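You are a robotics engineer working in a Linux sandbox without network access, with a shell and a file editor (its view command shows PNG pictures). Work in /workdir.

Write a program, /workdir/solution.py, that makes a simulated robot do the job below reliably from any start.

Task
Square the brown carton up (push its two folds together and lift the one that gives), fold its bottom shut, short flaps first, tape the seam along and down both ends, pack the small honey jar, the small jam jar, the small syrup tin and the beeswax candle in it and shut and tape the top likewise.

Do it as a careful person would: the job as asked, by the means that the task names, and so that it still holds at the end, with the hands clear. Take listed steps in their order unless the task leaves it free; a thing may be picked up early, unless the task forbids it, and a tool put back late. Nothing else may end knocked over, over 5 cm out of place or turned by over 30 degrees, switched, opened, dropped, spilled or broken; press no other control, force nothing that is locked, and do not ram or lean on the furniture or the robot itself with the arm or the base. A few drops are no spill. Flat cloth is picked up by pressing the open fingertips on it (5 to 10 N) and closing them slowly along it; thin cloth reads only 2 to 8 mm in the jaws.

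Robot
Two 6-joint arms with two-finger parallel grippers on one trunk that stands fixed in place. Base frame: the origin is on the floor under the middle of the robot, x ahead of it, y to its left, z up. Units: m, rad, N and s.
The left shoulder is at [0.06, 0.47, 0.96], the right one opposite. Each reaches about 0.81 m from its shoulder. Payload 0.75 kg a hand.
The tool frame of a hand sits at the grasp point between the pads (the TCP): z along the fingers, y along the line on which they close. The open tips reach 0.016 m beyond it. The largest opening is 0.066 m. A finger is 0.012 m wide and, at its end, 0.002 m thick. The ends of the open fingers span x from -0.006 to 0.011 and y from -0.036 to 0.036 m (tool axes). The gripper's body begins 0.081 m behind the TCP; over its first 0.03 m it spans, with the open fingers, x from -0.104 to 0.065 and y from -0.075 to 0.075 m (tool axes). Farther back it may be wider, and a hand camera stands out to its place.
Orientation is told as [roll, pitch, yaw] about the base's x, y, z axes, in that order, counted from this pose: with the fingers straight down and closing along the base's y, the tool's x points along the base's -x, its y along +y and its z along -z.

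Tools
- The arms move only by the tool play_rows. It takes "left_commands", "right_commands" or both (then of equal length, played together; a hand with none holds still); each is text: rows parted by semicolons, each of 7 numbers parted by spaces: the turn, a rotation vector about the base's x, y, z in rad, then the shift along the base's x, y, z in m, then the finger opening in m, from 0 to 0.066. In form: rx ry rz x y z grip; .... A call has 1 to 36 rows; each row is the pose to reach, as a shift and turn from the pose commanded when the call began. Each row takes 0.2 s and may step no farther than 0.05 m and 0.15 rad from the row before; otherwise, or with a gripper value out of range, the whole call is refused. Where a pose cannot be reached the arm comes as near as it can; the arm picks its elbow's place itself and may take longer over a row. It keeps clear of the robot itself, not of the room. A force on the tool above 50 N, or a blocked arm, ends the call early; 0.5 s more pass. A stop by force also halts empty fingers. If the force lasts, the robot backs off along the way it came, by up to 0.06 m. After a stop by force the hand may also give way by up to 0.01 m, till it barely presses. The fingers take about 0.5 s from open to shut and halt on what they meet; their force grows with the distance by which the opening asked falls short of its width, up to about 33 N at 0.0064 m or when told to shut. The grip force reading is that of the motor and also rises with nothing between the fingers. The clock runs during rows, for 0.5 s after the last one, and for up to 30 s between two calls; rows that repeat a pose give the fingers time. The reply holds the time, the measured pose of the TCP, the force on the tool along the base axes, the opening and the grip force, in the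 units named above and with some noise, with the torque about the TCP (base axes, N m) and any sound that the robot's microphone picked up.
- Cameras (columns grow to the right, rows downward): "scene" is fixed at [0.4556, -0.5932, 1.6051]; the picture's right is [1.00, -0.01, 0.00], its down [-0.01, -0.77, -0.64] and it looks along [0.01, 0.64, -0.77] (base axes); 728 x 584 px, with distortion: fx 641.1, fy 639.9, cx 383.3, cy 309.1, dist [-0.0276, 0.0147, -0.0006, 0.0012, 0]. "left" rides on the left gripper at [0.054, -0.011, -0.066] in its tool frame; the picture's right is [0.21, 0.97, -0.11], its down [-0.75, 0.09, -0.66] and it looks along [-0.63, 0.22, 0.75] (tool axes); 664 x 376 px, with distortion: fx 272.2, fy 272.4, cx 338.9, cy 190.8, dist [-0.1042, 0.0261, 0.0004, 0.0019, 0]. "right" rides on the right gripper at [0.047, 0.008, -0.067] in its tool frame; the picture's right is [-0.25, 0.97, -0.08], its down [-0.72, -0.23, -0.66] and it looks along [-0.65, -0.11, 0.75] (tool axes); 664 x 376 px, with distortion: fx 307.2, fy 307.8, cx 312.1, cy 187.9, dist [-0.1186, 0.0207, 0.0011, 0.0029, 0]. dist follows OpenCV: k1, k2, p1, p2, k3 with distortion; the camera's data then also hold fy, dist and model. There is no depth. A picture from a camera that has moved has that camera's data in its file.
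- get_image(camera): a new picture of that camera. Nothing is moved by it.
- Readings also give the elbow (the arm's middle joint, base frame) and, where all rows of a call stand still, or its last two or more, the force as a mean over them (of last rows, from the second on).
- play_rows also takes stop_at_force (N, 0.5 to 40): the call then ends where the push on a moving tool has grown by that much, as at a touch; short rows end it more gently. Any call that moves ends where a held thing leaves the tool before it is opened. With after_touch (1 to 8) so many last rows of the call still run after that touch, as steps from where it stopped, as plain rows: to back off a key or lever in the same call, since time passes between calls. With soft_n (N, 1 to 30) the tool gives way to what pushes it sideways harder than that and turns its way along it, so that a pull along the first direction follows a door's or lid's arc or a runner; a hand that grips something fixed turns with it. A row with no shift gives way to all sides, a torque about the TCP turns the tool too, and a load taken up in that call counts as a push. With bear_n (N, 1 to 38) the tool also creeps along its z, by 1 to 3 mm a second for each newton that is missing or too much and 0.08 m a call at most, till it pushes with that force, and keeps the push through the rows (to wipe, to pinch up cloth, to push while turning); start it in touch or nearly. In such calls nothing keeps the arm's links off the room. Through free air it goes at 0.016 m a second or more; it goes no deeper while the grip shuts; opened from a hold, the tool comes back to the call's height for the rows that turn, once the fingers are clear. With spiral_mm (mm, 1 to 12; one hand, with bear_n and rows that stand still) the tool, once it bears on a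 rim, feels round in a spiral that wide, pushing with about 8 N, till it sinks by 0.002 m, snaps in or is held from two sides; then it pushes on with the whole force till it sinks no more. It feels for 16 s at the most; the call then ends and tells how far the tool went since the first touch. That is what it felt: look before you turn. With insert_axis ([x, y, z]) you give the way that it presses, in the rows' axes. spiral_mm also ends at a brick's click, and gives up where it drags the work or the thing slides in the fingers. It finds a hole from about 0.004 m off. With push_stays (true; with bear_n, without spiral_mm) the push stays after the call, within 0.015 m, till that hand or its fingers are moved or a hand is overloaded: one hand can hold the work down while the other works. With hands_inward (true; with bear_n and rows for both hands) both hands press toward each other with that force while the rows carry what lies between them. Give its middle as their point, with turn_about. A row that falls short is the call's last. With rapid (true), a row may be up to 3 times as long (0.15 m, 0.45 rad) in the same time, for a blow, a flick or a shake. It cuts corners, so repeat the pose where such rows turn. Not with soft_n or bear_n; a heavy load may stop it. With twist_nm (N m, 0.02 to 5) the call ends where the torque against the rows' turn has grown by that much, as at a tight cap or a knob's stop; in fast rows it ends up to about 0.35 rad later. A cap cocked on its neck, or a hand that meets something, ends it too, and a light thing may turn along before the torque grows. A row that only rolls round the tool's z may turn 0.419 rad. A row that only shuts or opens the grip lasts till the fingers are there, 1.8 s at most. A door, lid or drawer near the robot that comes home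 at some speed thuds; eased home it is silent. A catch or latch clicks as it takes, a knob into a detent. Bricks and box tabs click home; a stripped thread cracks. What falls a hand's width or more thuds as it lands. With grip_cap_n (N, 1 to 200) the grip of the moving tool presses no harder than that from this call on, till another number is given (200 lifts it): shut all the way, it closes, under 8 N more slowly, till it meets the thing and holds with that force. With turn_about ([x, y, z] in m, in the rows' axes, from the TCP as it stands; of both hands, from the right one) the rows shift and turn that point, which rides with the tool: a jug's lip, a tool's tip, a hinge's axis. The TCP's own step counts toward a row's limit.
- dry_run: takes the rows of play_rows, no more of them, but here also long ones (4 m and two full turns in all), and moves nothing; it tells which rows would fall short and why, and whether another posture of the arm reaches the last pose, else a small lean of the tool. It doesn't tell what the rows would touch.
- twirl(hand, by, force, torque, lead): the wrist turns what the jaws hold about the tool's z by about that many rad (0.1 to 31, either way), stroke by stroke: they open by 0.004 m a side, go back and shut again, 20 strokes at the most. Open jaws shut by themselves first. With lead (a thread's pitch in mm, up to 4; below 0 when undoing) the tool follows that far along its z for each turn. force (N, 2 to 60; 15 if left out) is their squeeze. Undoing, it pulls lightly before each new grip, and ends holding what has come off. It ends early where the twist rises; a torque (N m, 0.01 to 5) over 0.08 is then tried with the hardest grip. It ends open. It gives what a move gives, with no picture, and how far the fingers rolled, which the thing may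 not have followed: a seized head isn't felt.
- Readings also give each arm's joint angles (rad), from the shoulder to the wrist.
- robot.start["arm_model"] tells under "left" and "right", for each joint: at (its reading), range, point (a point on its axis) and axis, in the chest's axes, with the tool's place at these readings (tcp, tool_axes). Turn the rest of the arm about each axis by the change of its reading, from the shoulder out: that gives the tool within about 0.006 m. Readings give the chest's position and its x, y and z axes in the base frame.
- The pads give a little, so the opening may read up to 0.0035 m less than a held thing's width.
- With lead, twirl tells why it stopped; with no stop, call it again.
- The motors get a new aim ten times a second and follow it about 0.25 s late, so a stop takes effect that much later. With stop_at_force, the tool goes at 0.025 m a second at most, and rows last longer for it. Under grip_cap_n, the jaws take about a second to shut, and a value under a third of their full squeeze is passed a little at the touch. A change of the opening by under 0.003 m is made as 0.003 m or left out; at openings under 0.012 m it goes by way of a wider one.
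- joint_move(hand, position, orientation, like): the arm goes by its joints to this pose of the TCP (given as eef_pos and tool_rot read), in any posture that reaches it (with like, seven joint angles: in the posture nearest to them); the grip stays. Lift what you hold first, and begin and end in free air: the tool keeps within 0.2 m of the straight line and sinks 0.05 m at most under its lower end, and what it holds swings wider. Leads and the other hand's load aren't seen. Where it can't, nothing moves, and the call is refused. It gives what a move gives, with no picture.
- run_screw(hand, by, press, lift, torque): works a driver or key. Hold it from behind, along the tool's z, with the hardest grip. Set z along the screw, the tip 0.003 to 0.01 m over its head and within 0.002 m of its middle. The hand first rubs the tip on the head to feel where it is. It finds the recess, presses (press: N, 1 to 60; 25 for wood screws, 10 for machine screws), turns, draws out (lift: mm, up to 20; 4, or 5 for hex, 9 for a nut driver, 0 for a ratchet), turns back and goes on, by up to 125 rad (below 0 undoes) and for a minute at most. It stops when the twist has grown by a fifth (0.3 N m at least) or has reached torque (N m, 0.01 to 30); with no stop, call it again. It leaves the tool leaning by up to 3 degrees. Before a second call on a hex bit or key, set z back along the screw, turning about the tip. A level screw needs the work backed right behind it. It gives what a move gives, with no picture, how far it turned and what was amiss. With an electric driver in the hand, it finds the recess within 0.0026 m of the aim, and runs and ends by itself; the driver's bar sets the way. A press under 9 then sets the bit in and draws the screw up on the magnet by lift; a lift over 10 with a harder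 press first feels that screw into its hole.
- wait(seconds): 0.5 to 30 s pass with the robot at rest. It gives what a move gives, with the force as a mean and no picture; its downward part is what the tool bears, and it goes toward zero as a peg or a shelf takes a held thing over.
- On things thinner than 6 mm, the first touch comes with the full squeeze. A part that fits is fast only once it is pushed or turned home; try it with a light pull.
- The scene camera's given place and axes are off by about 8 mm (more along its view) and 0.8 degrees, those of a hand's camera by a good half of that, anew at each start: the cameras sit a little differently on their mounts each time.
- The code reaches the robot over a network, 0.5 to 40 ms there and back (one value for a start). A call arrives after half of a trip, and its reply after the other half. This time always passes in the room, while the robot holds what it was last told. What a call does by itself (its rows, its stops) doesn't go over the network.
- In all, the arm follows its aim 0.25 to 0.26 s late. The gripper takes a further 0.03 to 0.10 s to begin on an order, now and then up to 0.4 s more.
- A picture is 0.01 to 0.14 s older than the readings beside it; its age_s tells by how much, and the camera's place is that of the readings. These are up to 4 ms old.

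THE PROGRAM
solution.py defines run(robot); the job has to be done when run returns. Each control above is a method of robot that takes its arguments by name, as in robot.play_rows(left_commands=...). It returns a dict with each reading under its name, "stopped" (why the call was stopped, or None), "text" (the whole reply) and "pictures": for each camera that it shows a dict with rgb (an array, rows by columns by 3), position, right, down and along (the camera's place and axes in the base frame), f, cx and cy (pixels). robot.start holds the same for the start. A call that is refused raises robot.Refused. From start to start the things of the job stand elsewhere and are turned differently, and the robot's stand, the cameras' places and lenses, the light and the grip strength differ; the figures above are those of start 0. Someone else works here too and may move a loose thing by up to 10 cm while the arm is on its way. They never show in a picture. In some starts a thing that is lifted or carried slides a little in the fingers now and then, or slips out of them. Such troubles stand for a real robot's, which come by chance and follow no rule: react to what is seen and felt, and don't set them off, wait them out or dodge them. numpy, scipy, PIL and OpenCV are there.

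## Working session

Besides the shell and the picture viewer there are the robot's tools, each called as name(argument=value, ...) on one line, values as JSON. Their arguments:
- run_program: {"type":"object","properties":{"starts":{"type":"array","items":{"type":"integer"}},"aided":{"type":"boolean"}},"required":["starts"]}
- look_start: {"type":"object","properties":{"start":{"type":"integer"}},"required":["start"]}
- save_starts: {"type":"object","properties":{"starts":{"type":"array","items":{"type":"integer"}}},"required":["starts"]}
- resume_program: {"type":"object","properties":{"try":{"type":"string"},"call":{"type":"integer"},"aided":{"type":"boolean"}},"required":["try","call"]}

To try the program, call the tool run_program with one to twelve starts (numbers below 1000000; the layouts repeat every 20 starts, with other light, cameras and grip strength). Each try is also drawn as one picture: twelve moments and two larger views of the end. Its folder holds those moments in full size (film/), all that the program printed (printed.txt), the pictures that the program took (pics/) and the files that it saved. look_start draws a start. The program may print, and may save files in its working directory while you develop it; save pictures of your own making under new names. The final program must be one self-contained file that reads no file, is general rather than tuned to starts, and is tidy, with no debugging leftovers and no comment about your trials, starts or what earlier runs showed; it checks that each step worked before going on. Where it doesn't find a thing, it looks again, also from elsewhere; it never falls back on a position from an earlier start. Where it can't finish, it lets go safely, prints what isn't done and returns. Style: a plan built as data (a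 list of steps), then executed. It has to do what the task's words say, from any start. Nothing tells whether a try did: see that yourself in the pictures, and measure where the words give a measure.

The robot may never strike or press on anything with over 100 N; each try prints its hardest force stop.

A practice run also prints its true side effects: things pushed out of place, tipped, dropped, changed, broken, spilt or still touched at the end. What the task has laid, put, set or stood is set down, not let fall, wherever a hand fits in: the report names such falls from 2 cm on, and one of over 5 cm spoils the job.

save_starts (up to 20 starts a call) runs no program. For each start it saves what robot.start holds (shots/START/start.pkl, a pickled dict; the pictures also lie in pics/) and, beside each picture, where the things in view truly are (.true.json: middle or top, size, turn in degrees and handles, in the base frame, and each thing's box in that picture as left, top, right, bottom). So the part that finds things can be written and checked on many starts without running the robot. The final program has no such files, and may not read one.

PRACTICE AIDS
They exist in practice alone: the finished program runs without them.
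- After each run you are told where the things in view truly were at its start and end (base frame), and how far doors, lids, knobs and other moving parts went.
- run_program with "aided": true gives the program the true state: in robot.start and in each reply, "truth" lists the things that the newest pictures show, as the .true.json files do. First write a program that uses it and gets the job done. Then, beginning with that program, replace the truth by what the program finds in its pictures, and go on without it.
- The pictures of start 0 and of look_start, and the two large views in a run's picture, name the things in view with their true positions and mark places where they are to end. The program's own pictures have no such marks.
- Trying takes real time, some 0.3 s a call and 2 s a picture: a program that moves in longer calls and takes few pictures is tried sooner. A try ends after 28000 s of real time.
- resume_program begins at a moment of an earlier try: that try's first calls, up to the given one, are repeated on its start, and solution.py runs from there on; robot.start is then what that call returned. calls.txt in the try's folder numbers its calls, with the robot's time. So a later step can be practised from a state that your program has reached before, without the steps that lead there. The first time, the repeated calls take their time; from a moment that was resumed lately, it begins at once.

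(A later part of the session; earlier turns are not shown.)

View /workdir/my/a.png

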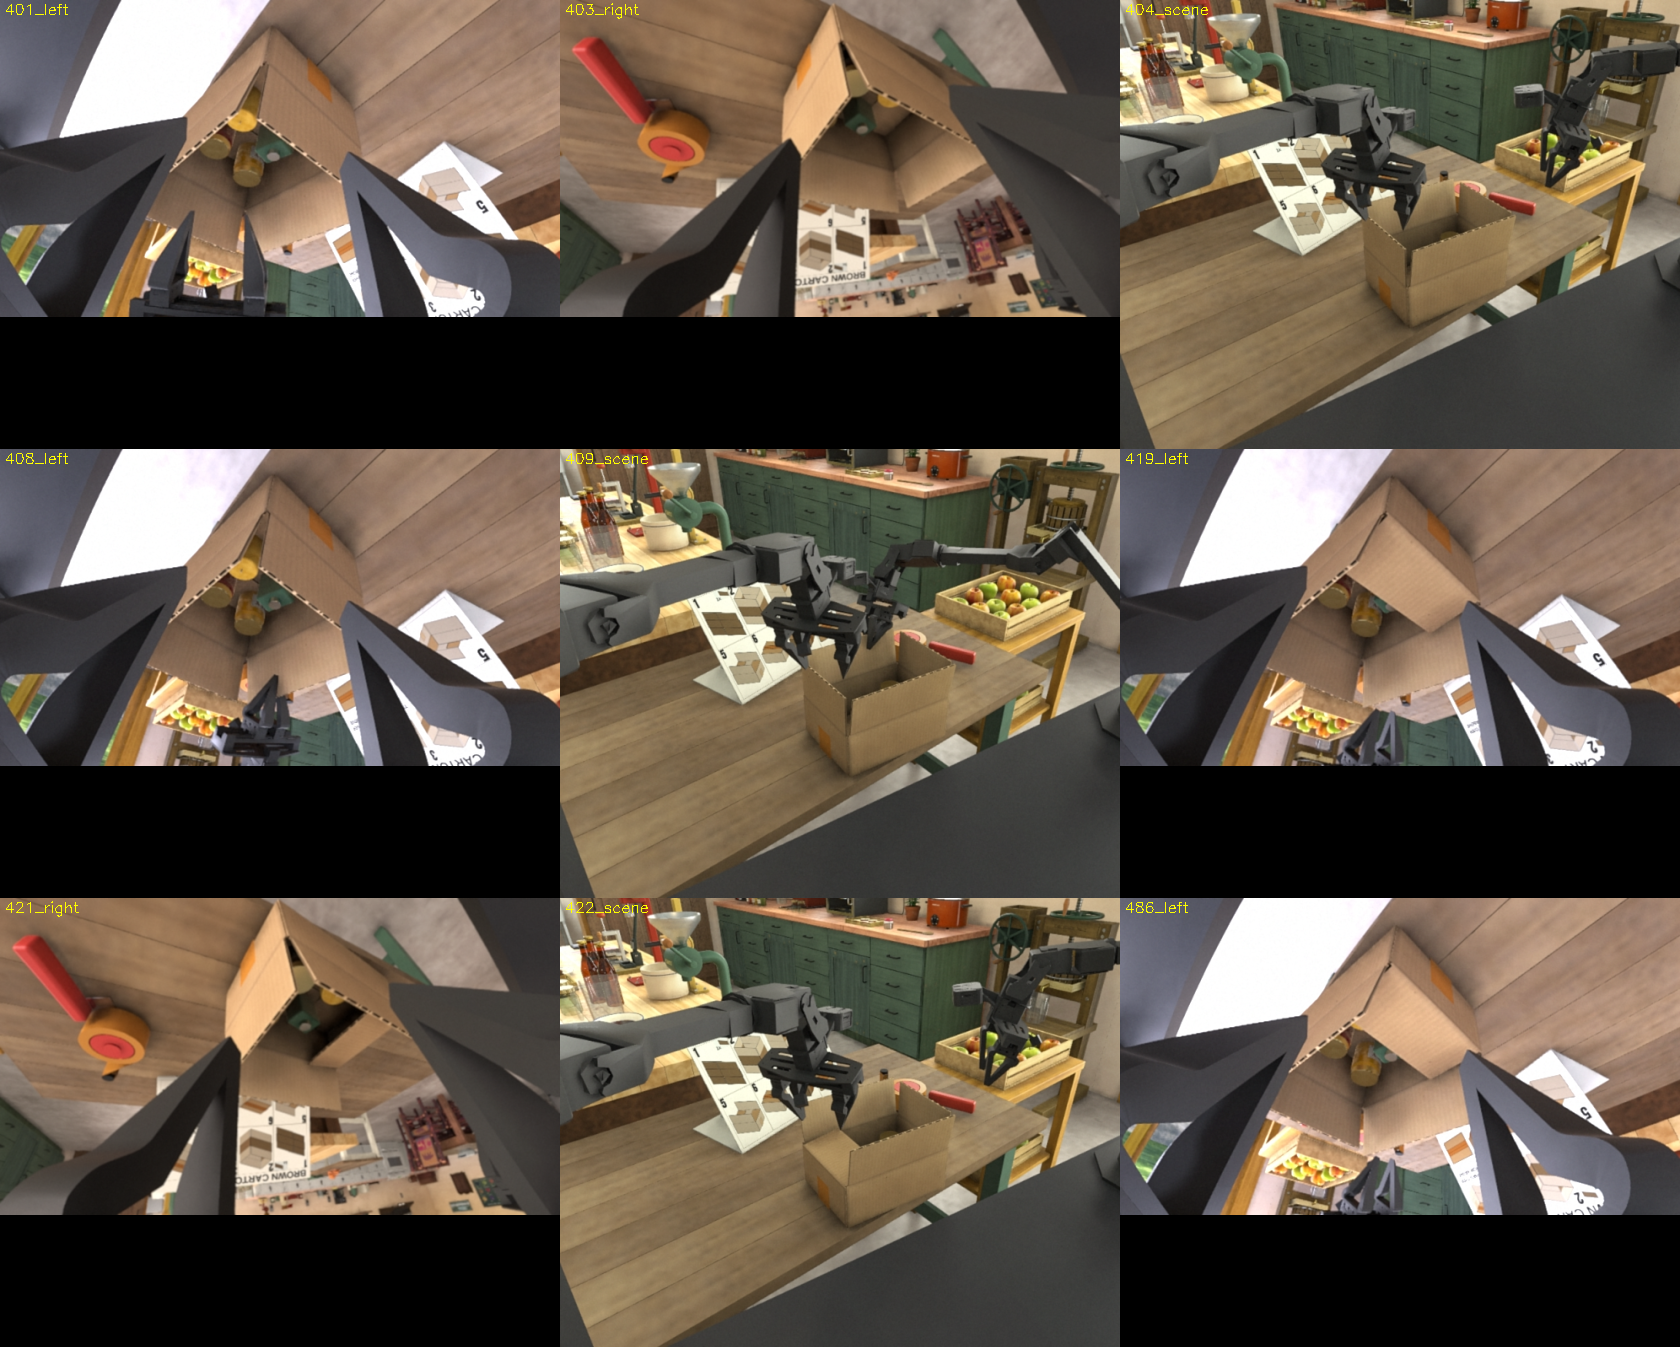

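```bash
cd /workdir/dev; ./mkd; sed -n 1,200p dj.py | cut -c1-220 | head -120
```

```text
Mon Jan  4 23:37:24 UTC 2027


# ======== dev harness
import pickle, io, glob, os, time, traceback
np.set_printoptions(suppress=True, linewidth=200, precision=3)
def tdict(r): return {t["name"].replace("brown carton ", ""): t for t in (r.get("truth") or [])}
def flat_frame(T):
    a = np.array(T["back wall"]["pivot"]); b = np.array(T["left wall"]["centre"])
    ey = unit((b - a) * [1, 1, 0]); ex = np.cross(ey, Z); o = a + ey * 0.29; o[2] = a[2] - 0.0095
    return Pose(o, np.column_stack([ex, ey, Z]))
def ints(v): return "(" + ",".join("%d" % round(x) for x in v) + ")"
class Pk(pickle.Pickler):
    def persistent_id(s, o):
        if isinstance(o, type) and globals().get(o.__name__) is o and o.__module__ == Pose.__module__: return o.__name__
        if isinstance(o, Spy): return "robot"
class Unpk(pickle.Unpickler):
    def persistent_load(s, n): return None if n == "robot" else globals()[n]
def dumps(o):
    f = io.BytesIO(); Pk(f).dump(o); return f.getvalue()
def loads(b): return Unpk(io.BytesIO(b)).load()
def records(path):
    with open(path, "rb") as f:
        while True:
            try: yield pickle.load(f)
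            except EOFError: return
class Spy:
    """wraps the robot: keeps the truth, logs the pictures"""
    def __init__(s, robot): s.r = robot; s.start = robot.start; s.Refused = robot.Refused; s.T = tdict(robot.start); s.first = dict(s.T); s.n = 0; s.fresh = {}
    def __getattr__(s, name):
        def call(**k):
            r = getattr(s.r, name)(**k); s.n += 1; s.fresh = tdict(r); s.T.update(s.fresh); s.first = {**s.T, **s.first}; s.last = r
            if name != "get_image":
                odd = [l for l in r["text"].split("\n") if not l.startswith(("clock", "left_", "right_", "chest", "left joints", "right joints", "stops so"))]
                if odd: note("TEXT", s.n, " | ".join(odd)[:200])
            return r
        return call
def note_score(thing, score): thing.score = score
def note(*a):
    with open("notes.txt", "a") as f: print(*a, file=f)
def true_carton(T, M, like):
    """carton model from the truth, with the conventions of the model like"""
    k = {n: M @ np.array(T[n + " wall"]["centre"]) for n in ("left", "right", "back")}; c = (k["left"] + k["right"]) / 2; F = like.frame
    ey = unit(k["left"] - k["right"]); sy = np.sign(ey @ F.R[:, 1]); u = unit(k["back"] - c); su = np.sign(u @ F.R[:, 0])
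    C = Carton(np.r_[c[:2], like.place[2], rad(heading(ey * sy) - 90)]); C.on_flaps, C.lying = like.on_flaps, like.lying; C.shear[0] = math.asin(u @ ey * su * sy)
    end = "bottom" if like.on_flaps else "top"; names = [("back", "front")[int(su < 0)], ("left", "right")[int(sy < 0)], ("back", "front")[int(su > 0)], ("left", "right")[int(sy > 0)]]
    C.flaps = np.radians([T.get(f"{n} {end} flap", dict(now=0))["now"] for n in names]); C.dz = c[2] - C.frame.p[2]
    return C
def cdiff(C, D): return "%s yaw%.0f sh%.0f/%.0f fl%s/%s" % (ints((C.place - D.place)[:3] @ table_frame(D.place).R * 1000), deg(wrap(C.place[3] - D.place[3])), deg(C.shear[0]), deg(D.shear[0]), ints(np.degrees(C.flaps)), 
def harness(Base):
    class DevJob(Base):
        def __init__(s, robot):
            super().__init__(Spy(robot)); s.M = Pose(); s.tag = "start"; s.done = []
            if robot.start["clock"] > 0.5:
                key = np.r_[robot.start["left_eef_pos"], robot.start["right_eef_pos"]]; best = (9, None)
                for f in sorted(glob.glob("/workdir/runs/*/marks.pkl"))[::-1][:80]:
                    for st in records(f):
                        d = norm(st["key"] - key) + 0.00002 * abs(st["clock"] - robot.start["clock"])
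                        if d < best[0]: best = (d, st, f)
                spy = s.robot; s.__dict__.update(loads(best[1]["state"])); s.inspected = None; s.robot = spy; spy.T = {**best[1]["T"], **spy.T}; s.take(dict(robot.start, stopped=None))
                print("resumed", best[2].split("/")[-2], best[1]["tag"], "%.4f" % best[0]); assert best[0] < 0.02
        def take(s, r):
            goals = [(a.goal, a.q_sent) for a in s.arms]; f = open("trace.txt", "a")
            try: super().take(r)
            finally:
                for a, (g, q) in zip(s.arms, goals): print(a.name[0].upper(), s.robot.n, ints(g.p * 1000), ints((a.pose.p - g.p) * 1000), "q" + ints(q * 100), ints((a.q - q) * 100), "F" + ints(a.force), "w%.4f/%.0f" % (a
        def state(s): return dumps({k: v for k, v in s.__dict__.items() if k not in ("robot", "reply", "views")})
        def mark(s, tag):
            note("MARK", tag, "call", s.robot.n, "t=%.1f" % s.reply["clock"]); s.tag = tag
            pickle.dump(dict(tag=tag, n=s.robot.n, clock=s.reply["clock"], key=np.r_[s.reply["left_eef_pos"], s.reply["right_eef_pos"]], state=s.state(), T=s.robot.T, reply={k: v for k, v in s.reply.items() if k != "pict
        def look(s, *eyes):
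            views = []
            for eye in eyes:
                for v in super().look(eye):
                    views.append(v); p = s.robot.last["pictures"][v.camera.name]
                    pickle.dump(dict(n=s.robot.n, tag=s.tag, cam=v.camera.name, pic={k: x for k, x in p.items() if k != "rgb"}, T=dict(s.robot.T), fresh=list(s.robot.fresh), state=s.state()), open("looks.pkl", "ab"))
            return views
        def true(s, name): return next((t for k, t in s.robot.T.items() if name in k), None)
        def err(s, th):
            t = s.true(th.name)
            if th.place is None: return th.name[:2] + " MISS%.2f" % getattr(th, "score", 0)
            if not t: return th.name[:2] + "?"
            e = th.frame.inv() @ (s.M @ np.array(t["centre"])) * 1000; e[2] = (deg(th.place[3]) - t["yaw"] + 90) % 180 - 90
            return "%s%.2f/%d%s" % (th.name[:2], th.score, getattr(th, "support", 0), ints(e if len(th.yaws) > 1 else e[:2]))
        def survey(s):
            super().survey()
            if "back wall" in s.robot.T:
                s.M = s.flat.frame @ flat_frame(s.robot.T).inv(); pickle.dump(s.robot.first, open("truth.pkl", "wb"))
                note(ints((s.M @ s.flat.frame.p - s.flat.frame.p) * 1000), ints(s.table.half[:2] * 200), "scene" in s.cameras, *[s.err(t) for t in (s.gun, *s.items)])
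        def track(s, views):
            g = s.carton; r = super().track(views)
            try: note("track", "moved%.0f" % (apart(g.frame, s.carton.frame) * 1000), cdiff(s.carton, true_carton(s.robot.T, s.M, s.carton)) if s.robot.T else cdiff(s.carton, g))
            except KeyError: pass
            return r
        def peek(s, tag=None):
            tag = tag or "%s:%d" % [(f.name, f.lineno) for f in traceback.extract_stack()][-3]
            s.say(tag, F=s.carton.frame)
            if s.robot.T: note("   ", cdiff(s.carton, true_carton(s.robot.T, s.M, s.carton)).split(" fl")[0])
        def gunsay(s, tag, top):
            R = s.right; held = s.held[R][1]; G = R.pose @ held; g = s.robot.fresh.get("red tape gun"); t = ""
            if g and "handles" in g:
                dc = G.inv() @ (s.M @ np.array(g["centre"])) - Z * 0.029; dh = G.inv() @ (s.M @ np.array(g["handles"][0])) - vec(-.094, -.0168, 0.029); w = np.cross(X, dc - dh) / 0.094
                D = true_carton(s.robot.T, s.M, s.carton).frame @ Pose(Z * (HALF_HEIGHT + CARD / 2))
                t = "true%s slip%s%s carton%s" % (ints(D.inv() @ (G @ Pose(dc + Z * 0.029, rotv(w)) @ (s.gun.roller - Z * 0.029)) * 1000), ints(dc * 1000), ints(np.degrees(w[1:])), ints(top.inv() @ D.p * 1000))
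            note(tag, ints(top.inv() @ (G @ s.gun.roller) * 1000), "F" + ints(R.force @ top.R), t, "g%.0f" % s.give)
        def pick(s, th, choose):
            r = super().pick(th, choose); note("picked", th.name, r[0].name, "w%.3f" % r[0].width, "score %.2f" % th.score, s.reply[r[0].name + "_gripper_force"]); return r
        def find_again(s, th, views, radius):
            ok = super().find_again(th, views, radius); note("again", len(views), ok, s.err(th) if s.robot.T else "%s %.2f" % (th.name, th.score)); return ok
        def angles(s):
            return " ".join("%s=%.0f" % ("".join(w[0] if w != "back" else "k" for w in n.split()[:2]), t["now"]) for n, t in sorted(s.robot.T.items()) if "now" in t and abs(t["now"]) > 1.6 and n not in ("back wall", "rig
        def say(s, tag="", arms=None, F=Pose()):
            note(tag, *["%s%s e%s F%s" % (a.name[0].upper(), ints(F.inv() @ a.pose.p * 1000), ints((a.pose.p - a.goal.p) @ F.R * 1000), ints(a.force @ F.R)) for a in (s.arms if arms is None else arms)], s.angles())
    return DevJob
TAGS = "survey square_up stand_up fold_first fold_long tape turn_over flare pack:a:0 pack:b:1 pack:c:2 pack:d:3 fold_first:top fold_long:top tape:top clear".split()
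def dev_run(robot, last="clear"):
    j = harness(Job)(robot)
    for name, step in zip(TAGS, make_plan(j)):
        if name not in j.done:
            if not carry_out(j, step): print("NOT DONE", name); break
            j.done.append(name); j.mark(name)
```

run_program(starts=[800,810,811,812,813,814,815,816,817,818,819])

```text
start 800: the program ran to its end; ended at 1014 s after 478 calls; force stops 0; side effects: none; picture: runs/115_start800/film.png
truly, at the start (base frame, m): brown carton middle [0.456, 0.081, 0.743], turned -80.0 degrees; small honey jar middle [0.403, 0.283, 0.775], turned 103.0 degrees; brown carton inside top [0.412, 0.073, 0.829], turned -80.0 degrees; small jam jar middle [0.425, -0.256, 0.772], turned 124.0 degrees; small syrup tin middle [0.517, 0.371, 0.776], turned 4.0 degrees; beeswax candle middle [0.571, -0.24, 0.769], turned -100.0 degrees; brown carton back bottom flap middle [0.392, -0.102, 0.753], turned to 0.0 degrees (shut 90.0, open 0.0); brown carton right bottom flap middle [0.402, -0.136, 0.746], turned to -0.0 degrees (shut 90.0, open 0.0); brown carton back wall middle [0.485, -0.087, 0.753], turned to 178.0 degrees (shut 90.0, open 0.0); brown carton front bottom flap middle [0.364, 0.065, 0.743], turned to 0.0 degrees (shut 90.0, open 0.0); brown carton left bottom flap middle [0.362, 0.101, 0.75], turned to 0.0 degrees (shut 90.0, open 0.0); brown carton left wall middle [0.451, 0.116, 0.75], turned to 2.0 degrees (shut 90.0, open 0.0); brown carton back top flap middle [0.577, -0.071, 0.753], turned to 0.0 degrees (shut 90.0, open 0.0); brown carton front top flap middle [0.549, 0.097, 0.743], turned to 0.0 degrees (shut 90.0, open 0.0); brown carton left top flap middle [0.539, 0.131, 0.75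], turned to 0.0 degrees (shut 90.0, open 0.0)
truly, at the end (base frame, m): brown carton middle [0.469, -0.013, 0.793], turned -45.0 degrees; brown carton back wall middle [0.348, -0.138, 0.793], turned to 91.3 degrees (shut 90.0, open 0.0); brown carton back top flap middle [0.378, -0.107, 0.844], turned to 90.2 degrees (shut 90.0, open 0.0); brown carton right wall middle [0.494, -0.162, 0.793], turned to 88.7 degrees (shut 90.0, open 0.0)
truly, parts that move: brown carton back bottom flap turns from 90 (shut) to 0 (open) degrees: 0 at the start, -1.1 to 90.3 on the way, 90 at the end; brown carton right bottom flap turns from 90 (shut) to 0 (open) degrees: -0 at the start, -0 to 101 on the way, 89.7 at the end; brown carton back wall turns from 90 (shut) to 0 (open) degrees: 178 at the start, 84.3 to 178 on the way, 91.3 at the end; brown carton front bottom flap turns from 90 (shut) to 0 (open) degrees: 0 at the start, 0 to 90.3 on the way, 90 at the end; brown carton left bottom flap turns from 90 (shut) to 0 (open) degrees: 0 at the start, 0 to 139.2 on the way, 89.7 at the end; brown carton left wall turns from 90 (shut) to 0 (open) degrees: 2 at the start, 2 to 95.7 on the way, 88.7 at the end; brown carton back top flap turns from 90 (shut) to 0 (open) degrees: 0 at the start, -11 to 90.3 on the way, 90.2 at the end; brown carton front top flap turns from 90 (shut) to 0 (open) degrees: 0 at the start, -12.7 to 90.3 on the way, 90.3 at the end
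reached clear

start 810: the program ran to its end; ended at 969 s after 457 calls; force stops 0; side effects: none; picture: runs/115_start810/film.png
truly, at the start (base frame, m): brown carton middle [0.432, 0.001, 0.741], turned -101.0 degrees; small honey jar middle [0.551, -0.329, 0.773], turned -87.0 degrees; brown carton inside top [0.389, 0.01, 0.827], turned -101.0 degrees; small jam jar middle [0.328, 0.307, 0.77], turned -108.0 degrees; small syrup tin middle [0.553, 0.255, 0.774], turned 112.0 degrees; beeswax candle middle [0.384, -0.319, 0.768], turned -48.0 degrees; brown carton left bottom flap middle [0.351, 0.054, 0.747], turned to 0.0 degrees (shut 90.0, open 0.0); brown carton left wall middle [0.439, 0.036, 0.747], turned to 2.0 degrees (shut 90.0, open 0.0); brown carton front bottom flap middle [0.34, 0.02, 0.741], turned to 0.0 degrees (shut 90.0, open 0.0); brown carton left top flap middle [0.527, 0.018, 0.747], turned to 0.0 degrees (shut 90.0, open 0.0); brown carton back bottom flap middle [0.307, -0.147, 0.75], turned to 0.0 degrees (shut 90.0, open 0.0); brown carton front top flap middle [0.524, -0.017, 0.741], turned to 0.0 degrees (shut 90.0, open 0.0); brown carton back wall middle [0.399, -0.165, 0.75], turned to 178.0 degrees (shut 90.0, open 0.0); brown carton back top flap middle [0.491, -0.184, 0.75], turned to 0.0 degrees (shut 90.0, open 0.0)
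truly, at the end (base frame, m): brown carton middle [0.465, -0.009, 0.791], turned -55.0 degrees; red tape gun middle [0.407, -0.482, 0.768], turned -17.0 degrees; brown carton right top flap middle [0.438, -0.126, 0.838], turned to 90.0 degrees (shut 90.0, open 0.0); brown carton back top flap middle [0.36, -0.087, 0.842], turned to 90.2 degrees (shut 90.0, open 0.0); brown carton back wall middle [0.325, -0.112, 0.791], turned to 91.9 degrees (shut 90.0, open 0.0); brown carton right wall middle [0.464, -0.161, 0.791], turned to 88.1 degrees (shut 90.0, open 0.0)
truly, parts that move: brown carton left bottom flap turns from 90 (shut) to 0 (open) degrees: 0 at the start, 0 to 139.8 on the way, 89.7 at the end; brown carton left wall turns from 90 (shut) to 0 (open) degrees: 2 at the start, 2 to 96 on the way, 88.1 at the end; brown carton front bottom flap turns from 90 (shut) to 0 (open) degrees: 0 at the start, -0.4 to 90.3 on the way, 90 at the end; brown carton left top flap turns from 90 (shut) to 0 (open) degrees: 0 at the start, 0 to 148.5 on the way, 90 at the end; brown carton back bottom flap turns from 90 (shut) to 0 (open) degrees: 0 at the start, -1.3 to 90.3 on the way, 90 at the end; brown carton front top flap turns from 90 (shut) to 0 (open) degrees: 0 at the start, -11.4 to 90.3 on the way, 90.3 at the end; brown carton back wall turns from 90 (shut) to 0 (open) degrees: 178 at the start, 84 to 178 on the way, 91.9 at the end; brown carton back top flap turns from 90 (shut) to 0 (open) degrees: 0 at the start, -13.1 to 90.3 on the way, 90.2 at the end
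reached clear

start 811: the program ran to its end; ended at 997 s after 480 calls; force stops 0; side effects: none; picture: runs/115_start811/film.png
truly, at the start (base frame, m): brown carton middle [0.381, -0.037, 0.746], turned -85.0 degrees; small honey jar middle [0.366, -0.356, 0.779], turned -151.0 degrees; brown carton inside top [0.337, -0.04, 0.833], turned -85.0 degrees; small jam jar middle [0.637, -0.384, 0.776], turned 58.0 degrees; small syrup tin middle [0.475, 0.291, 0.78], turned 8.0 degrees; beeswax candle middle [0.436, 0.157, 0.773], turned 2.0 degrees; brown carton left bottom flap middle [0.289, -0.009, 0.753], turned to 0.0 degrees (shut 90.0, open 0.0); brown carton left wall middle [0.378, -0.002, 0.753], turned to 2.0 degrees (shut 90.0, open 0.0); brown carton front bottom flap middle [0.288, -0.044, 0.746], turned to 0.0 degrees (shut 90.0, open 0.0); brown carton back bottom flap middle [0.301, -0.214, 0.756], turned to 0.0 degrees (shut 90.0, open 0.0); brown carton back wall middle [0.395, -0.206, 0.756], turned to 178.0 degrees (shut 90.0, open 0.0); brown carton left top flap middle [0.468, 0.005, 0.753], turned to 0.0 degrees (shut 90.0, open 0.0); brown carton front top flap middle [0.475, -0.029, 0.746], turned to 0.0 degrees (shut 90.0, open 0.0); brown carton back top flap middle [0.488, -0.199, 0.756], turned to 0.0 degrees (shut 90.0, open 0.0)
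truly, at the end (base frame, m): brown carton middle [0.423, -0.02, 0.797], turned -49.0 degrees; red tape gun middle [0.382, -0.54, 0.774], turned -23.0 degrees; brown carton right top flap middle [0.409, -0.137, 0.844], turned to 90.0 degrees (shut 90.0, open 0.0); brown carton back top flap middle [0.325, -0.107, 0.847], turned to 90.2 degrees (shut 90.0, open 0.0); brown carton back wall middle [0.293, -0.135, 0.797], turned to 90.5 degrees (shut 90.0, open 0.0); brown carton right wall middle [0.438, -0.169, 0.797], turned to 89.5 degrees (shut 90.0, open 0.0)
truly, parts that move: brown carton left bottom flap turns from 90 (shut) to 0 (open) degrees: 0 at the start, 0 to 148 on the way, 89.7 at the end; brown carton left wall turns from 90 (shut) to 0 (open) degrees: 2 at the start, 2 to 97.8 on the way, 89.5 at the end; brown carton front bottom flap turns from 90 (shut) to 0 (open) degrees: 0 at the start, 0 to 90.3 on the way, 90 at the end; brown carton back bottom flap turns from 90 (shut) to 0 (open) degrees: 0 at the start, -1 to 90.3 on the way, 90 at the end; brown carton back wall turns from 90 (shut) to 0 (open) degrees: 178 at the start, 82.2 to 178 on the way, 90.5 at the end; brown carton left top flap turns from 90 (shut) to 0 (open) degrees: 0 at the start, 0 to 148.8 on the way, 90 at the end; brown carton front top flap turns from 90 (shut) to 0 (open) degrees: 0 at the start, -12.5 to 90.3 on the way, 90.3 at the end; brown carton back top flap turns from 90 (shut) to 0 (open) degrees: 0 at the start, -11.6 to 90.3 on the way, 90.2 at the end
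reached clear

start 812: the program ran to its end; ended at 1002 s after 479 calls; force stops 0; side effects: none; picture: runs/115_start812/film.png
truly, at the start (base frame, m): small honey jar middle [0.598, 0.182, 0.767], turned -10.0 degrees; brown carton inside top [0.426, -0.016, 0.822], turned -87.0 degrees; small jam jar middle [0.678, -0.378, 0.764], turned 4.0 degrees; small syrup tin middle [0.472, -0.345, 0.769], turned -77.0 degrees; beeswax candle middle [0.684, 0.157, 0.763], turned -61.0 degrees; brown carton back bottom flap middle [0.387, -0.189, 0.745], turned to 0.0 degrees (shut 90.0, open 0.0); brown carton right bottom flap middle [0.393, -0.223, 0.738], turned to -0.0 degrees (shut 90.0, open 0.0); brown carton front bottom flap middle [0.377, -0.019, 0.735], turned to 0.0 degrees (shut 90.0, open 0.0); brown carton left bottom flap middle [0.378, 0.016, 0.742], turned to 0.0 degrees (shut 90.0, open 0.0); brown carton back wall middle [0.48, -0.183, 0.745], turned to 178.0 degrees (shut 90.0, open 0.0); brown carton right wall middle [0.483, -0.218, 0.738], turned to 2.0 degrees (shut 90.0, open 0.0); brown carton left wall middle [0.468, 0.022, 0.742], turned to 2.0 degrees (shut 90.0, open 0.0)
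truly, at the end (base frame, m): brown carton middle [0.505, -0.008, 0.786], turned -46.0 degrees; brown carton back wall middle [0.384, -0.132, 0.786], turned to 91.6 degrees (shut 90.0, open 0.0); brown carton back top flap middle [0.414, -0.102, 0.836], turned to 90.2 degrees (shut 90.0, open 0.0); red tape gun middle [0.591, -0.524, 0.762], turned 55.0 degrees; brown carton right top flap middle [0.498, -0.127, 0.832], turned to 90.0 degrees (shut 90.0, open 0.0)
truly, parts that move: brown carton back bottom flap turns from 90 (shut) to 0 (open) degrees: 0 at the start, -1.2 to 90.3 on the way, 90 at the end; brown carton right bottom flap turns from 90 (shut) to 0 (open) degrees: -0 at the start, -0 to 97.7 on the way, 89.7 at the end; brown carton front bottom flap turns from 90 (shut) to 0 (open) degrees: 0 at the start, -0.8 to 90.3 on the way, 90 at the end; brown carton left bottom flap turns from 90 (shut) to 0 (open) degrees: 0 at the start, 0 to 141.2 on the way, 89.7 at the end; brown carton back wall turns from 90 (shut) to 0 (open) degrees: 178 at the start, 85.7 to 178 on the way, 91.6 at the end; brown carton right wall turns from 90 (shut) to 0 (open) degrees: 2 at the start, 2 to 94.3 on the way, 88.4 at the end; brown carton left wall turns from 90 (shut) to 0 (open) degrees: 2 at the start, 2 to 94.3 on the way, 88.4 at the end; brown carton right top flap turns from 90 (shut) to 0 (open) degrees: -0 at the start, -0 to 99.2 on the way, 90 at the end
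reached clear

start 813: the program ran to its end; ended at 925 s after 422 calls; force stops 5, the hardest at 53 N; side effects: none; picture: runs/115_start813/film.png
truly, at the start (base frame, m): brown carton middle [0.444, 0.042, 0.735], turned -107.0 degrees; small honey jar middle [0.374, -0.336, 0.767], turned 171.0 degrees; brown carton inside top [0.402, 0.055, 0.821], turned -107.0 degrees; small jam jar middle [0.673, -0.358, 0.764], turned -95.0 degrees; small syrup tin middle [0.667, 0.221, 0.768], turned -142.0 degrees; beeswax candle middle [0.449, 0.247, 0.763], turned 96.0 degrees; brown carton back bottom flap middle [0.305, -0.094, 0.745], turned to 0.0 degrees (shut 90.0, open 0.0); brown carton back wall middle [0.395, -0.121, 0.745], turned to 178.0 degrees (shut 90.0, open 0.0); brown carton left bottom flap middle [0.368, 0.101, 0.742], turned to 0.0 degrees (shut 90.0, open 0.0); brown carton back top flap middle [0.485, -0.148, 0.745], turned to 0.0 degrees (shut 90.0, open 0.0); brown carton front bottom flap middle [0.355, 0.069, 0.735], turned to 0.0 degrees (shut 90.0, open 0.0); brown carton left wall middle [0.455, 0.075, 0.742], turned to 2.0 degrees (shut 90.0, open 0.0); brown carton left top flap middle [0.541, 0.049, 0.742], turned to 0.0 degrees (shut 90.0, open 0.0); brown carton front top flap middle [0.534, 0.014, 0.735], turned to 0.0 degrees (shut 90.0, open 0.0)
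truly, at the end (base frame, m): brown carton middle [0.48, 0.073, 0.785], turned -81.0 degrees; small honey jar middle [0.437, -0.021, 0.774], turned 61.0 degrees; small jam jar middle [0.364, -0.029, 0.772], turned 108.0 degrees; small syrup tin middle [0.438, 0.062, 0.772], turned -173.0 degrees; beeswax candle middle [0.382, 0.05, 0.766], turned -33.0 degrees; brown carton left top flap middle [0.376, 0.177, 0.876], turned to 0.5 degrees (shut 90.0, open 0.0); red tape gun middle [0.495, -0.506, 0.762], turned -44.0 degrees; brown carton left wall middle [0.376, 0.177, 0.786], turned to 88.2 degrees (shut 90.0, open 0.0); brown carton back top flap middle [0.311, 0.042, 0.88], turned to 2.1 degrees (shut 90.0, open 0.0); brown carton right top flap middle [0.413, -0.062, 0.876], turned to 1.4 degrees (shut 90.0, open 0.0); brown carton left bottom flap middle [0.384, 0.135, 0.739], turned to 89.7 degrees (shut 90.0, open 0.0)
truly, parts that move: brown carton back bottom flap turns from 90 (shut) to 0 (open) degrees: 0 at the start, -2.2 to 90.3 on the way, 90 at the end; brown carton back wall turns from 90 (shut) to 0 (open) degrees: 178 at the start, 83.7 to 178 on the way, 91.8 at the end; brown carton left bottom flap turns from 90 (shut) to 0 (open) degrees: 0 at the start, -0.7 to 150.4 on the way, 89.7 at the end; brown carton back top flap turns from 90 (shut) to 0 (open) degrees: 0 at the start, -12.2 to 5.5 on the way, 2.1 at the end; brown carton front bottom flap turns from 90 (shut) to 0 (open) degrees: 0 at the start, -0.7 to 90.3 on the way, 90 at the end; brown carton left wall turns from 90 (shut) to 0 (open) degrees: 2 at the start, 2 to 96.3 on the way, 88.2 at the end; brown carton left top flap turns from 90 (shut) to 0 (open) degrees: 0 at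 the start, -3.1 to 5.1 on the way, 0.5 at the end; brown carton front top flap turns from 90 (shut) to 0 (open) degrees: 0 at the start, -10.9 to 11.4 on the way, -10.2 at the end
Could not fold the top's first short flap: the move was stopped in row 15 (left hand): the force on the tool passed its limit at 50 N (the readings are from after the stop); the commanded pose is now the measured one
Could not fold the top's first short flap: the move was stopped in row 11 (left hand): the force on the tool passed its limit at 53 N (the readings are from after the stop); the commanded pose is now the measured one
Could not fold the top's first short flap: the move was stopped in row 15 (left hand): the force on the tool passed its limit at 50 N (the readings are from after the stop); the commanded pose is now the measured one
Could not fold the top's first short flap: the move was stopped in row 17 (left hand): the force on the tool passed its limit at 50 N (the readings are from after the stop); the commanded pose is now the measured one
Could not fold the top's first short flap: the move was stopped in row 17 (left hand): the force on the tool passed its limit at 50 N (the readings are from after the stop); the commanded pose is now the measured one
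NOT DONE fold_first:top

start 814: the program ran to its end; ended at 1021 s after 486 calls; force stops 1, the hardest at 50 N; side effects: none; picture: runs/115_start814/film.png
truly, at the start (base frame, m): brown carton middle [0.427, 0.095, 0.736], turned -103.0 degrees; small honey jar middle [0.278, 0.257, 0.768], turned 31.0 degrees; brown carton inside top [0.383, 0.105, 0.823], turned -103.0 degrees; small jam jar middle [0.535, -0.313, 0.765], turned -167.0 degrees; small syrup tin middle [0.387, 0.31, 0.77], turned -9.0 degrees; beeswax candle middle [0.296, -0.29, 0.763], turned 106.0 degrees; brown carton back wall middle [0.388, -0.07, 0.746], turned to 178.0 degrees (shut 90.0, open 0.0); brown carton back bottom flap middle [0.297, -0.049, 0.746], turned to 0.0 degrees (shut 90.0, open 0.0); brown carton back top flap middle [0.479, -0.092, 0.746], turned to 0.0 degrees (shut 90.0, open 0.0); brown carton left bottom flap middle [0.347, 0.15, 0.743], turned to 0.0 degrees (shut 90.0, open 0.0); brown carton front bottom flap middle [0.335, 0.117, 0.736], turned to 0.0 degrees (shut 90.0, open 0.0); brown carton left wall middle [0.435, 0.129, 0.743], turned to 2.0 degrees (shut 90.0, open 0.0); brown carton left top flap middle [0.522, 0.109, 0.743], turned to 0.0 degrees (shut 90.0, open 0.0); brown carton front top flap middle [0.518, 0.074, 0.736], turned to 0.0 degrees (shut 90.0, open 0.0); red tape gun middle [0.425, -0.421, 0.763], turned -2.0 degrees; carton leaflet middle [0.717, 0.044, 0.867], turned -87.0 degrees
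truly, at the end (base frame, m): brown carton middle [0.476, -0.009, 0.786], turned -47.0 degrees; red tape gun middle [0.413, -0.442, 0.763], turned -7.0 degrees; brown carton back wall middle [0.353, -0.131, 0.786], turned to 92.3 degrees (shut 90.0, open 0.0); brown carton back top flap middle [0.385, -0.102, 0.837], turned to 90.2 degrees (shut 90.0, open 0.0); brown carton right top flap middle [0.467, -0.129, 0.833], turned to 90.0 degrees (shut 90.0, open 0.0); brown carton right wall middle [0.498, -0.159, 0.786], turned to 87.7 degrees (shut 90.0, open 0.0)
truly, parts that move: brown carton back wall turns from 90 (shut) to 0 (open) degrees: 178 at the start, 84.5 to 178 on the way, 92.3 at the end; brown carton back bottom flap turns from 90 (shut) to 0 (open) degrees: 0 at the start, -1.7 to 90.3 on the way, 90 at the end; brown carton back top flap turns from 90 (shut) to 0 (open) degrees: 0 at the start, -11.7 to 90.3 on the way, 90.2 at the end; brown carton left bottom flap turns from 90 (shut) to 0 (open) degrees: 0 at the start, 0 to 129.5 on the way, 89.7 at the end; brown carton front bottom flap turns from 90 (shut) to 0 (open) degrees: 0 at the start, -1.5 to 90.3 on the way, 90 at the end; brown carton left wall turns from 90 (shut) to 0 (open) degrees: 2 at the start, 2 to 95.5 on the way, 87.7 at the end; brown carton left top flap turns from 90 (shut) to 0 (open) degrees: 0 at the start, 0 to 148.1 on the way, 90 at the end; brown carton front top flap turns from 90 (shut) to 0 (open) degrees: 0 at the start, -10.7 to 90.3 on the way, 90.3 at the end
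Could not turn the carton over: the move was stopped in row 30 (right hand): the force on the tool passed its limit at 50 N (the readings are from after the stop); the commanded pose is now the measured one
reached clear

start 815: the program ran to its end; ended at 306 s after 235 calls; force stops 5, the hardest at 50 N; side effects: none; picture: runs/115_start815/film.png
truly, at the start (base frame, m): brown carton middle [0.446, -0.018, 0.733], turned -98.0 degrees; small honey jar middle [0.365, -0.369, 0.765], turned -106.0 degrees; brown carton inside top [0.402, -0.012, 0.82], turned -98.0 degrees; small jam jar middle [0.65, 0.203, 0.762], turned -90.0 degrees; small syrup tin middle [0.668, -0.295, 0.767], turned -20.0 degrees; beeswax candle middle [0.512, 0.196, 0.761], turned -111.0 degrees; brown carton left bottom flap middle [0.362, 0.03, 0.74], turned to 0.0 degrees (shut 90.0, open 0.0); brown carton front bottom flap middle [0.353, -0.005, 0.733], turned to 0.0 degrees (shut 90.0, open 0.0); brown carton left wall middle [0.451, 0.016, 0.74], turned to 2.0 degrees (shut 90.0, open 0.0); brown carton back bottom flap middle [0.328, -0.173, 0.743], turned to 0.0 degrees (shut 90.0, open 0.0); brown carton right bottom flap middle [0.327, -0.208, 0.736], turned to -0.0 degrees (shut 90.0, open 0.0); brown carton back wall middle [0.421, -0.186, 0.743], turned to 178.0 degrees (shut 90.0, open 0.0); brown carton right wall middle [0.416, -0.221, 0.736], turned to 2.0 degrees (shut 90.0, open 0.0); brown carton left top flap middle [0.54, 0.003, 0.74], turned to 0.0 degrees (shut 90.0, open 0.0); brown carton back top flap middle [0.514, -0.2, 0.743], turned to 0.0 degrees (shut 90.0, open 0.0); brown carton front top flap middle [0.539, -0.032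, 0.733], turned to 0.0 degrees (shut 90.0, open 0.0)
truly, at the end (base frame, m): brown carton middle [0.443, 0.045, 0.733], turned -98.0 degrees; small honey jar middle [0.329, -0.447, 0.765], turned -106.0 degrees; brown carton inside top [0.399, 0.051, 0.82], turned -98.0 degrees; small jam jar middle [0.65, 0.203, 0.762], turned -90.0 degrees; small syrup tin middle [0.668, -0.295, 0.767], turned -20.0 degrees; beeswax candle middle [0.57, 0.254, 0.761], turned -110.0 degrees; brown carton right bottom flap middle [0.327, -0.146, 0.736], turned to 0.2 degrees (shut 90.0, open 0.0); brown carton right wall middle [0.416, -0.158, 0.736], turned to 2.2 degrees (shut 90.0, open 0.0); brown carton back bottom flap middle [0.328, -0.111, 0.743], turned to -0.0 degrees (shut 90.0, open 0.0)
truly, parts that move: brown carton left bottom flap turns from 90 (shut) to 0 (open) degrees: 0 at the start, -0.1 to 0 on the way, -0 at the end; brown carton front bottom flap turns from 90 (shut) to 0 (open) degrees: 0 at the start, 0 to 0.4 on the way, 0.3 at the end; brown carton left wall turns from 90 (shut) to 0 (open) degrees: 2 at the start, 2 to 22 on the way, 2.2 at the end; brown carton back bottom flap turns from 90 (shut) to 0 (open) degrees: 0 at the start, 0 to 0.1 on the way, -0 at the end; brown carton right bottom flap turns from 90 (shut) to 0 (open) degrees: -0 at the start, -0 to 0.3 on the way, 0.2 at the end; brown carton back wall turns from 90 (shut) to 0 (open) degrees: 178 at the start, 158 to 178 on the way, 177.8 at the end; brown carton right wall turns from 90 (shut) to 0 (open) degrees: 2 at the start, 2 to 22 on the way, 2.2 at the end; brown carton left top flap turns from 90 (shut) to 0 (open) degrees: 0 at the start, -0.2 to 0 on the way, -0.1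 at the end
Could not square the carton up: the move was stopped in row 11 (left hand): the force on the tool passed its limit at 50 N (the readings are from after the stop); the commanded pose is now the measured one
Could not square the carton up: the move was stopped in row 6 (left hand): the force on the tool passed its limit at 50 N (the readings are from after the stop); the commanded pose is now the measured one
Could not square the carton up: the move was stopped in row 2 (left hand): the force on the tool passed its limit at 50 N (the readings are from after the stop); the commanded pose is now the measured one
Could not square the carton up: the move was stopped in row 1 (left hand): the force on the tool passed its limit at 50 N (the readings are from after the stop); the commanded pose is now the measured one
Could not square the carton up: the move was stopped in row 5 (left hand): the force on the tool passed its limit at 50 N (the readings are from after the stop); the commanded pose is now the measured one
NOT DONE square_up

start 816: the program ran to its end; ended at 977 s after 455 calls; force stops 0; side effects: none; picture: runs/115_start816/film.png
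truly, at the start (base frame, m): small honey jar middle [0.71, -0.224, 0.766], turned 157.0 degrees; brown carton inside top [0.371, 0.058, 0.82], turned -83.0 degrees; small jam jar middle [0.439, -0.287, 0.763], turned 106.0 degrees; small syrup tin middle [0.354, 0.277, 0.767], turned 40.0 degrees; beeswax candle middle [0.552, 0.247, 0.76], turned -174.0 degrees; brown carton left wall middle [0.411, 0.098, 0.74], turned to 2.0 degrees (shut 90.0, open 0.0); brown carton left bottom flap middle [0.322, 0.087, 0.74], turned to 0.0 degrees (shut 90.0, open 0.0); brown carton left top flap middle [0.5, 0.11, 0.74], turned to 0.0 degrees (shut 90.0, open 0.0); brown carton front bottom flap middle [0.322, 0.052, 0.733], turned to 0.0 degrees (shut 90.0, open 0.0); brown carton front top flap middle [0.509, 0.075, 0.733], turned to 0.0 degrees (shut 90.0, open 0.0); brown carton back bottom flap middle [0.344, -0.117, 0.743], turned to 0.0 degrees (shut 90.0, open 0.0); brown carton right bottom flap middle [0.352, -0.151, 0.736], turned to -0.0 degrees (shut 90.0, open 0.0); brown carton back wall middle [0.437, -0.105, 0.743], turned to 178.0 degrees (shut 90.0, open 0.0); brown carton right wall middle [0.441, -0.14, 0.736], turned to 2.0 degrees (shut 90.0, open 0.0); brown carton back top flap middle [0.53, -0.093, 0.743], turned to 0.0 degrees (shut 90.0, open 0.0); brown carton right top flap middle [0.531, -0.129, 0.736], turned to -0.0 degrees (shut 90.0, open 0.0)
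truly, at the end (base frame, m): brown carton middle [0.477, -0.009, 0.784], turned -49.0 degrees; red tape gun middle [0.554, -0.407, 0.761], turned -6.0 degrees; brown carton back wall middle [0.349, -0.126, 0.784], turned to 91.4 degrees (shut 90.0, open 0.0); brown carton back top flap middle [0.382, -0.098, 0.835], turned to 90.2 degrees (shut 90.0, open 0.0); brown carton right top flap middle [0.464, -0.128, 0.831], turned to 90.0 degrees (shut 90.0, open 0.0); brown carton right wall middle [0.493, -0.159, 0.784], turned to 88.6 degrees (shut 90.0, open 0.0)
truly, parts that move: brown carton left wall turns from 90 (shut) to 0 (open) degrees: 2 at the start, 2 to 94.8 on the way, 88.6 at the end; brown carton left bottom flap turns from 90 (shut) to 0 (open) degrees: 0 at the start, 0 to 131.7 on the way, 89.7 at the end; brown carton left top flap turns from 90 (shut) to 0 (open) degrees: 0 at the start, 0 to 148.2 on the way, 90 at the end; brown carton front bottom flap turns from 90 (shut) to 0 (open) degrees: 0 at the start, -1.3 to 90.3 on the way, 90 at the end; brown carton front top flap turns from 90 (shut) to 0 (open) degrees: 0 at the start, -12.1 to 90.3 on the way, 90.3 at the end; brown carton back bottom flap turns from 90 (shut) to 0 (open) degrees: 0 at the start, -0.9 to 90.3 on the way, 90 at the end; brown carton right bottom flap turns from 90 (shut) to 0 (open) degrees: -0 at the start, -0 to 100.2 on the way, 89.7 at the end; brown carton back wall turns from 90 (shut) to 0 (open) degrees: 178 at the start, 85.2 to 178 on the way, 91.4 at the end
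reached clear

start 817: the program ran to its end; ended at 1104 s after 519 calls; force stops 1, the hardest at 50 N; side effects: none; picture: runs/115_start817/film.png
truly, at the start (base frame, m): brown carton middle [0.462, -0.03, 0.736], turned -112.0 degrees; small honey jar middle [0.543, 0.199, 0.768], turned -14.0 degrees; brown carton inside top [0.42, -0.013, 0.823], turned -112.0 degrees; small jam jar middle [0.362, -0.368, 0.765], turned 153.0 degrees; small syrup tin middle [0.6, -0.336, 0.77], turned 118.0 degrees; beeswax candle middle [0.634, 0.213, 0.762], turned -167.0 degrees; brown carton left bottom flap middle [0.392, 0.036, 0.743], turned to 0.0 degrees (shut 90.0, open 0.0); brown carton front bottom flap middle [0.375, 0.005, 0.736], turned to 0.0 degrees (shut 90.0, open 0.0); brown carton back bottom flap middle [0.311, -0.152, 0.746], turned to 0.0 degrees (shut 90.0, open 0.0); brown carton right bottom flap middle [0.301, -0.186, 0.739], turned to -0.0 degrees (shut 90.0, open 0.0); brown carton back wall middle [0.398, -0.188, 0.746], turned to 178.0 degrees (shut 90.0, open 0.0); brown carton left wall middle [0.475, 0.002, 0.743], turned to 2.0 degrees (shut 90.0, open 0.0); brown carton right wall middle [0.384, -0.22, 0.739], turned to 2.0 degrees (shut 90.0, open 0.0); brown carton back top flap middle [0.485, -0.223, 0.746], turned to 0.0 degrees (shut 90.0, open 0.0); brown carton right top flap middle [0.468, -0.254, 0.739], turned to -0.0 degrees (shut 90.0, open 0.0); brown carton left top flap middle [0.558, -0.032, 0.743], turned to 0.0 degrees (shut 90.0, open 0.0)
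truly, at the end (base frame, m): brown carton middle [0.461, -0.015, 0.786], turned -48.0 degrees; brown carton back wall middle [0.335, -0.135, 0.786], turned to 91.7 degrees (shut 90.0, open 0.0); brown carton back top flap middle [0.367, -0.106, 0.837], turned to 90.2 degrees (shut 90.0, open 0.0); brown carton right top flap middle [0.45, -0.134, 0.833], turned to 90.0 degrees (shut 90.0, open 0.0); red tape gun middle [0.54, -0.544, 0.763], turned -27.0 degrees; brown carton right wall middle [0.479, -0.166, 0.786], turned to 88.3 degrees (shut 90.0, open 0.0)
truly, parts that move: brown carton left bottom flap turns from 90 (shut) to 0 (open) degrees: 0 at the start, 0 to 143.9 on the way, 89.7 at the end; brown carton front bottom flap turns from 90 (shut) to 0 (open) degrees: 0 at the start, -0.5 to 90.3 on the way, 90 at the end; brown carton back bottom flap turns from 90 (shut) to 0 (open) degrees: 0 at the start, -1.4 to 90.3 on the way, 90 at the end; brown carton right bottom flap turns from 90 (shut) to 0 (open) degrees: -0 at the start, -0 to 94.7 on the way, 89.7 at the end; brown carton back wall turns from 90 (shut) to 0 (open) degrees: 178 at the start, 83.7 to 178 on the way, 91.7 at the end; brown carton left wall turns from 90 (shut) to 0 (open) degrees: 2 at the start, 2 to 96.3 on the way, 88.3 at the end; brown carton right wall turns from 90 (shut) to 0 (open) degrees: 2 at the start, 2 to 96.3 on the way, 88.3 at the end; brown carton back top flap turns from 90 (shut) to 0 (open) degrees: 0 at the start, -11.2 to 90.3 on the way, 90.2 at the end
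Could not tape the bottom: the move was stopped in row 5 (left hand): the force on the tool passed its limit at 50 N (the readings are from after the stop); the commanded pose is now the measured one
reached clear

start 818: the program ran to its end; ended at 987 s after 454 calls; force stops 0; side effects: none; picture: runs/115_start818/film.png
truly, at the start (base frame, m): brown carton middle [0.432, 0.033, 0.738], turned -85.0 degrees; small honey jar middle [0.64, 0.285, 0.771], turned -42.0 degrees; brown carton inside top [0.388, 0.029, 0.825], turned -85.0 degrees; small jam jar middle [0.405, -0.379, 0.768], turned -94.0 degrees; small syrup tin middle [0.581, -0.296, 0.772], turned 60.0 degrees; beeswax candle middle [0.412, 0.337, 0.765], turned 126.0 degrees; brown carton back bottom flap middle [0.354, -0.145, 0.748], turned to 0.0 degrees (shut 90.0, open 0.0); brown carton right bottom flap middle [0.361, -0.179, 0.741], turned to -0.0 degrees (shut 90.0, open 0.0); brown carton back wall middle [0.448, -0.136, 0.748], turned to 178.0 degrees (shut 90.0, open 0.0); brown carton left bottom flap middle [0.339, 0.06, 0.745], turned to 0.0 degrees (shut 90.0, open 0.0); brown carton right wall middle [0.451, -0.172, 0.741], turned to 2.0 degrees (shut 90.0, open 0.0); brown carton left wall middle [0.429, 0.068, 0.745], turned to 2.0 degrees (shut 90.0, open 0.0); brown carton front bottom flap middle [0.339, 0.024, 0.738], turned to 0.0 degrees (shut 90.0, open 0.0); brown carton back top flap middle [0.541, -0.128, 0.748], turned to 0.0 degrees (shut 90.0, open 0.0); brown carton right top flap middle [0.54, -0.163, 0.741], turned to -0.0 degrees (shut 90.0, open 0.0); brown carton left top flap middle [0.519, 0.076, 0.745], turned to 0.0 degrees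 (shut 90.0, open 0.0)
truly, at the end (base frame, m): brown carton middle [0.46, -0.01, 0.789], turned -44.0 degrees; brown carton back wall middle [0.342, -0.138, 0.789], turned to 91.5 degrees (shut 90.0, open 0.0); brown carton back top flap middle [0.372, -0.107, 0.84], turned to 90.2 degrees (shut 90.0, open 0.0); red tape gun middle [0.561, -0.47, 0.766], turned 46.0 degrees; brown carton right top flap middle [0.457, -0.129, 0.836], turned to 90.0 degrees (shut 90.0, open 0.0); brown carton right wall middle [0.489, -0.158, 0.789], turned to 88.5 degrees (shut 90.0, open 0.0)
truly, parts that move: brown carton back bottom flap turns from 90 (shut) to 0 (open) degrees: 0 at the start, -1.1 to 90.3 on the way, 90 at the end; brown carton right bottom flap turns from 90 (shut) to 0 (open) degrees: -0 at the start, -0 to 98.5 on the way, 89.7 at the end; brown carton back wall turns from 90 (shut) to 0 (open) degrees: 178 at the start, 84 to 178 on the way, 91.5 at the end; brown carton left bottom flap turns from 90 (shut) to 0 (open) degrees: 0 at the start, 0 to 142.2 on the way, 89.7 at the end; brown carton right wall turns from 90 (shut) to 0 (open) degrees: 2 at the start, 2 to 96 on the way, 88.5 at the end; brown carton left wall turns from 90 (shut) to 0 (open) degrees: 2 at the start, 2 to 96 on the way, 88.5 at the end; brown carton front bottom flap turns from 90 (shut) to 0 (open) degrees: 0 at the start, -1.5 to 90.3 on the way, 90 at the end; brown carton back top flap turns from 90 (shut) to 0 (open) degrees: 0 at the start, -11.6 to 90.3 on the way, 90.2 at the end
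reached clear

start 819: the program ran to its end; ended at 974 s after 461 calls; force stops 0; side effects: none; picture: runs/115_start819/film.png
truly, at the start (base frame, m): small honey jar middle [0.467, 0.236, 0.772], turned -171.0 degrees; brown carton inside top [0.442, 0.026, 0.827], turned -115.0 degrees; small jam jar middle [0.536, 0.163, 0.769], turned -10.0 degrees; small syrup tin middle [0.555, -0.388, 0.774], turned 31.0 degrees; beeswax candle middle [0.41, -0.324, 0.768], turned -176.0 degrees; brown carton back bottom flap middle [0.326, -0.107, 0.75], turned to 0.0 degrees (shut 90.0, open 0.0); brown carton right bottom flap middle [0.314, -0.141, 0.743], turned to -0.0 degrees (shut 90.0, open 0.0); brown carton left bottom flap middle [0.416, 0.077, 0.747], turned to 0.0 degrees (shut 90.0, open 0.0); brown carton back wall middle [0.41, -0.147, 0.75], turned to 178.0 degrees (shut 90.0, open 0.0); brown carton front bottom flap middle [0.398, 0.047, 0.74], turned to 0.0 degrees (shut 90.0, open 0.0); brown carton right wall middle [0.395, -0.179, 0.743], turned to 2.0 degrees (shut 90.0, open 0.0); brown carton back top flap middle [0.495, -0.187, 0.75], turned to 0.0 degrees (shut 90.0, open 0.0); brown carton left wall middle [0.498, 0.039, 0.747], turned to 2.0 degrees (shut 90.0, open 0.0); brown carton right top flap middle [0.477, -0.217, 0.743], turned to -0.0 degrees (shut 90.0, open 0.0); brown carton left top flap middle [0.579, 0.0, 0.747], turned to 0.0 degrees (shut 90.0, open 0.0); brown carton front top flap middle [0.568, -0.033, 0.74], turned to 0.0 degrees (shut 90.0, open 0.0)
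truly, at the end (base frame, m): brown carton middle [0.443, -0.015, 0.791], turned -50.0 degrees; red tape gun middle [0.434, -0.521, 0.767], turned 38.0 degrees; brown carton right top flap middle [0.427, -0.134, 0.837], turned to 90.0 degrees (shut 90.0, open 0.0); brown carton back top flap middle [0.347, -0.103, 0.841], turned to 90.2 degrees (shut 90.0, open 0.0); brown carton back wall middle [0.313, -0.13, 0.791], turned to 92.3 degrees (shut 90.0, open 0.0); brown carton right wall middle [0.456, -0.167, 0.791], turned to 87.7 degrees (shut 90.0, open 0.0)
truly, parts that move: brown carton back bottom flap turns from 90 (shut) to 0 (open) degrees: 0 at the start, -1.2 to 90.3 on the way, 90 at the end; brown carton right bottom flap turns from 90 (shut) to 0 (open) degrees: -0 at the start, -0 to 97.7 on the way, 89.7 at the end; brown carton left bottom flap turns from 90 (shut) to 0 (open) degrees: 0 at the start, 0 to 135.9 on the way, 89.7 at the end; brown carton back wall turns from 90 (shut) to 0 (open) degrees: 178 at the start, 84 to 178 on the way, 92.3 at the end; brown carton front bottom flap turns from 90 (shut) to 0 (open) degrees: 0 at the start, -0.9 to 90.3 on the way, 90 at the end; brown carton right wall turns from 90 (shut) to 0 (open) degrees: 2 at the start, 2 to 96 on the way, 87.7 at the end; brown carton back top flap turns from 90 (shut) to 0 (open) degrees: 0 at the start, -11.4 to 90.3 on the way, 90.2 at the end; brown carton left wall turns from 90 (shut) to 0 (open) degrees: 2 at the start, 2 to 96 on the way, 87.7 at the end
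reached clear
```

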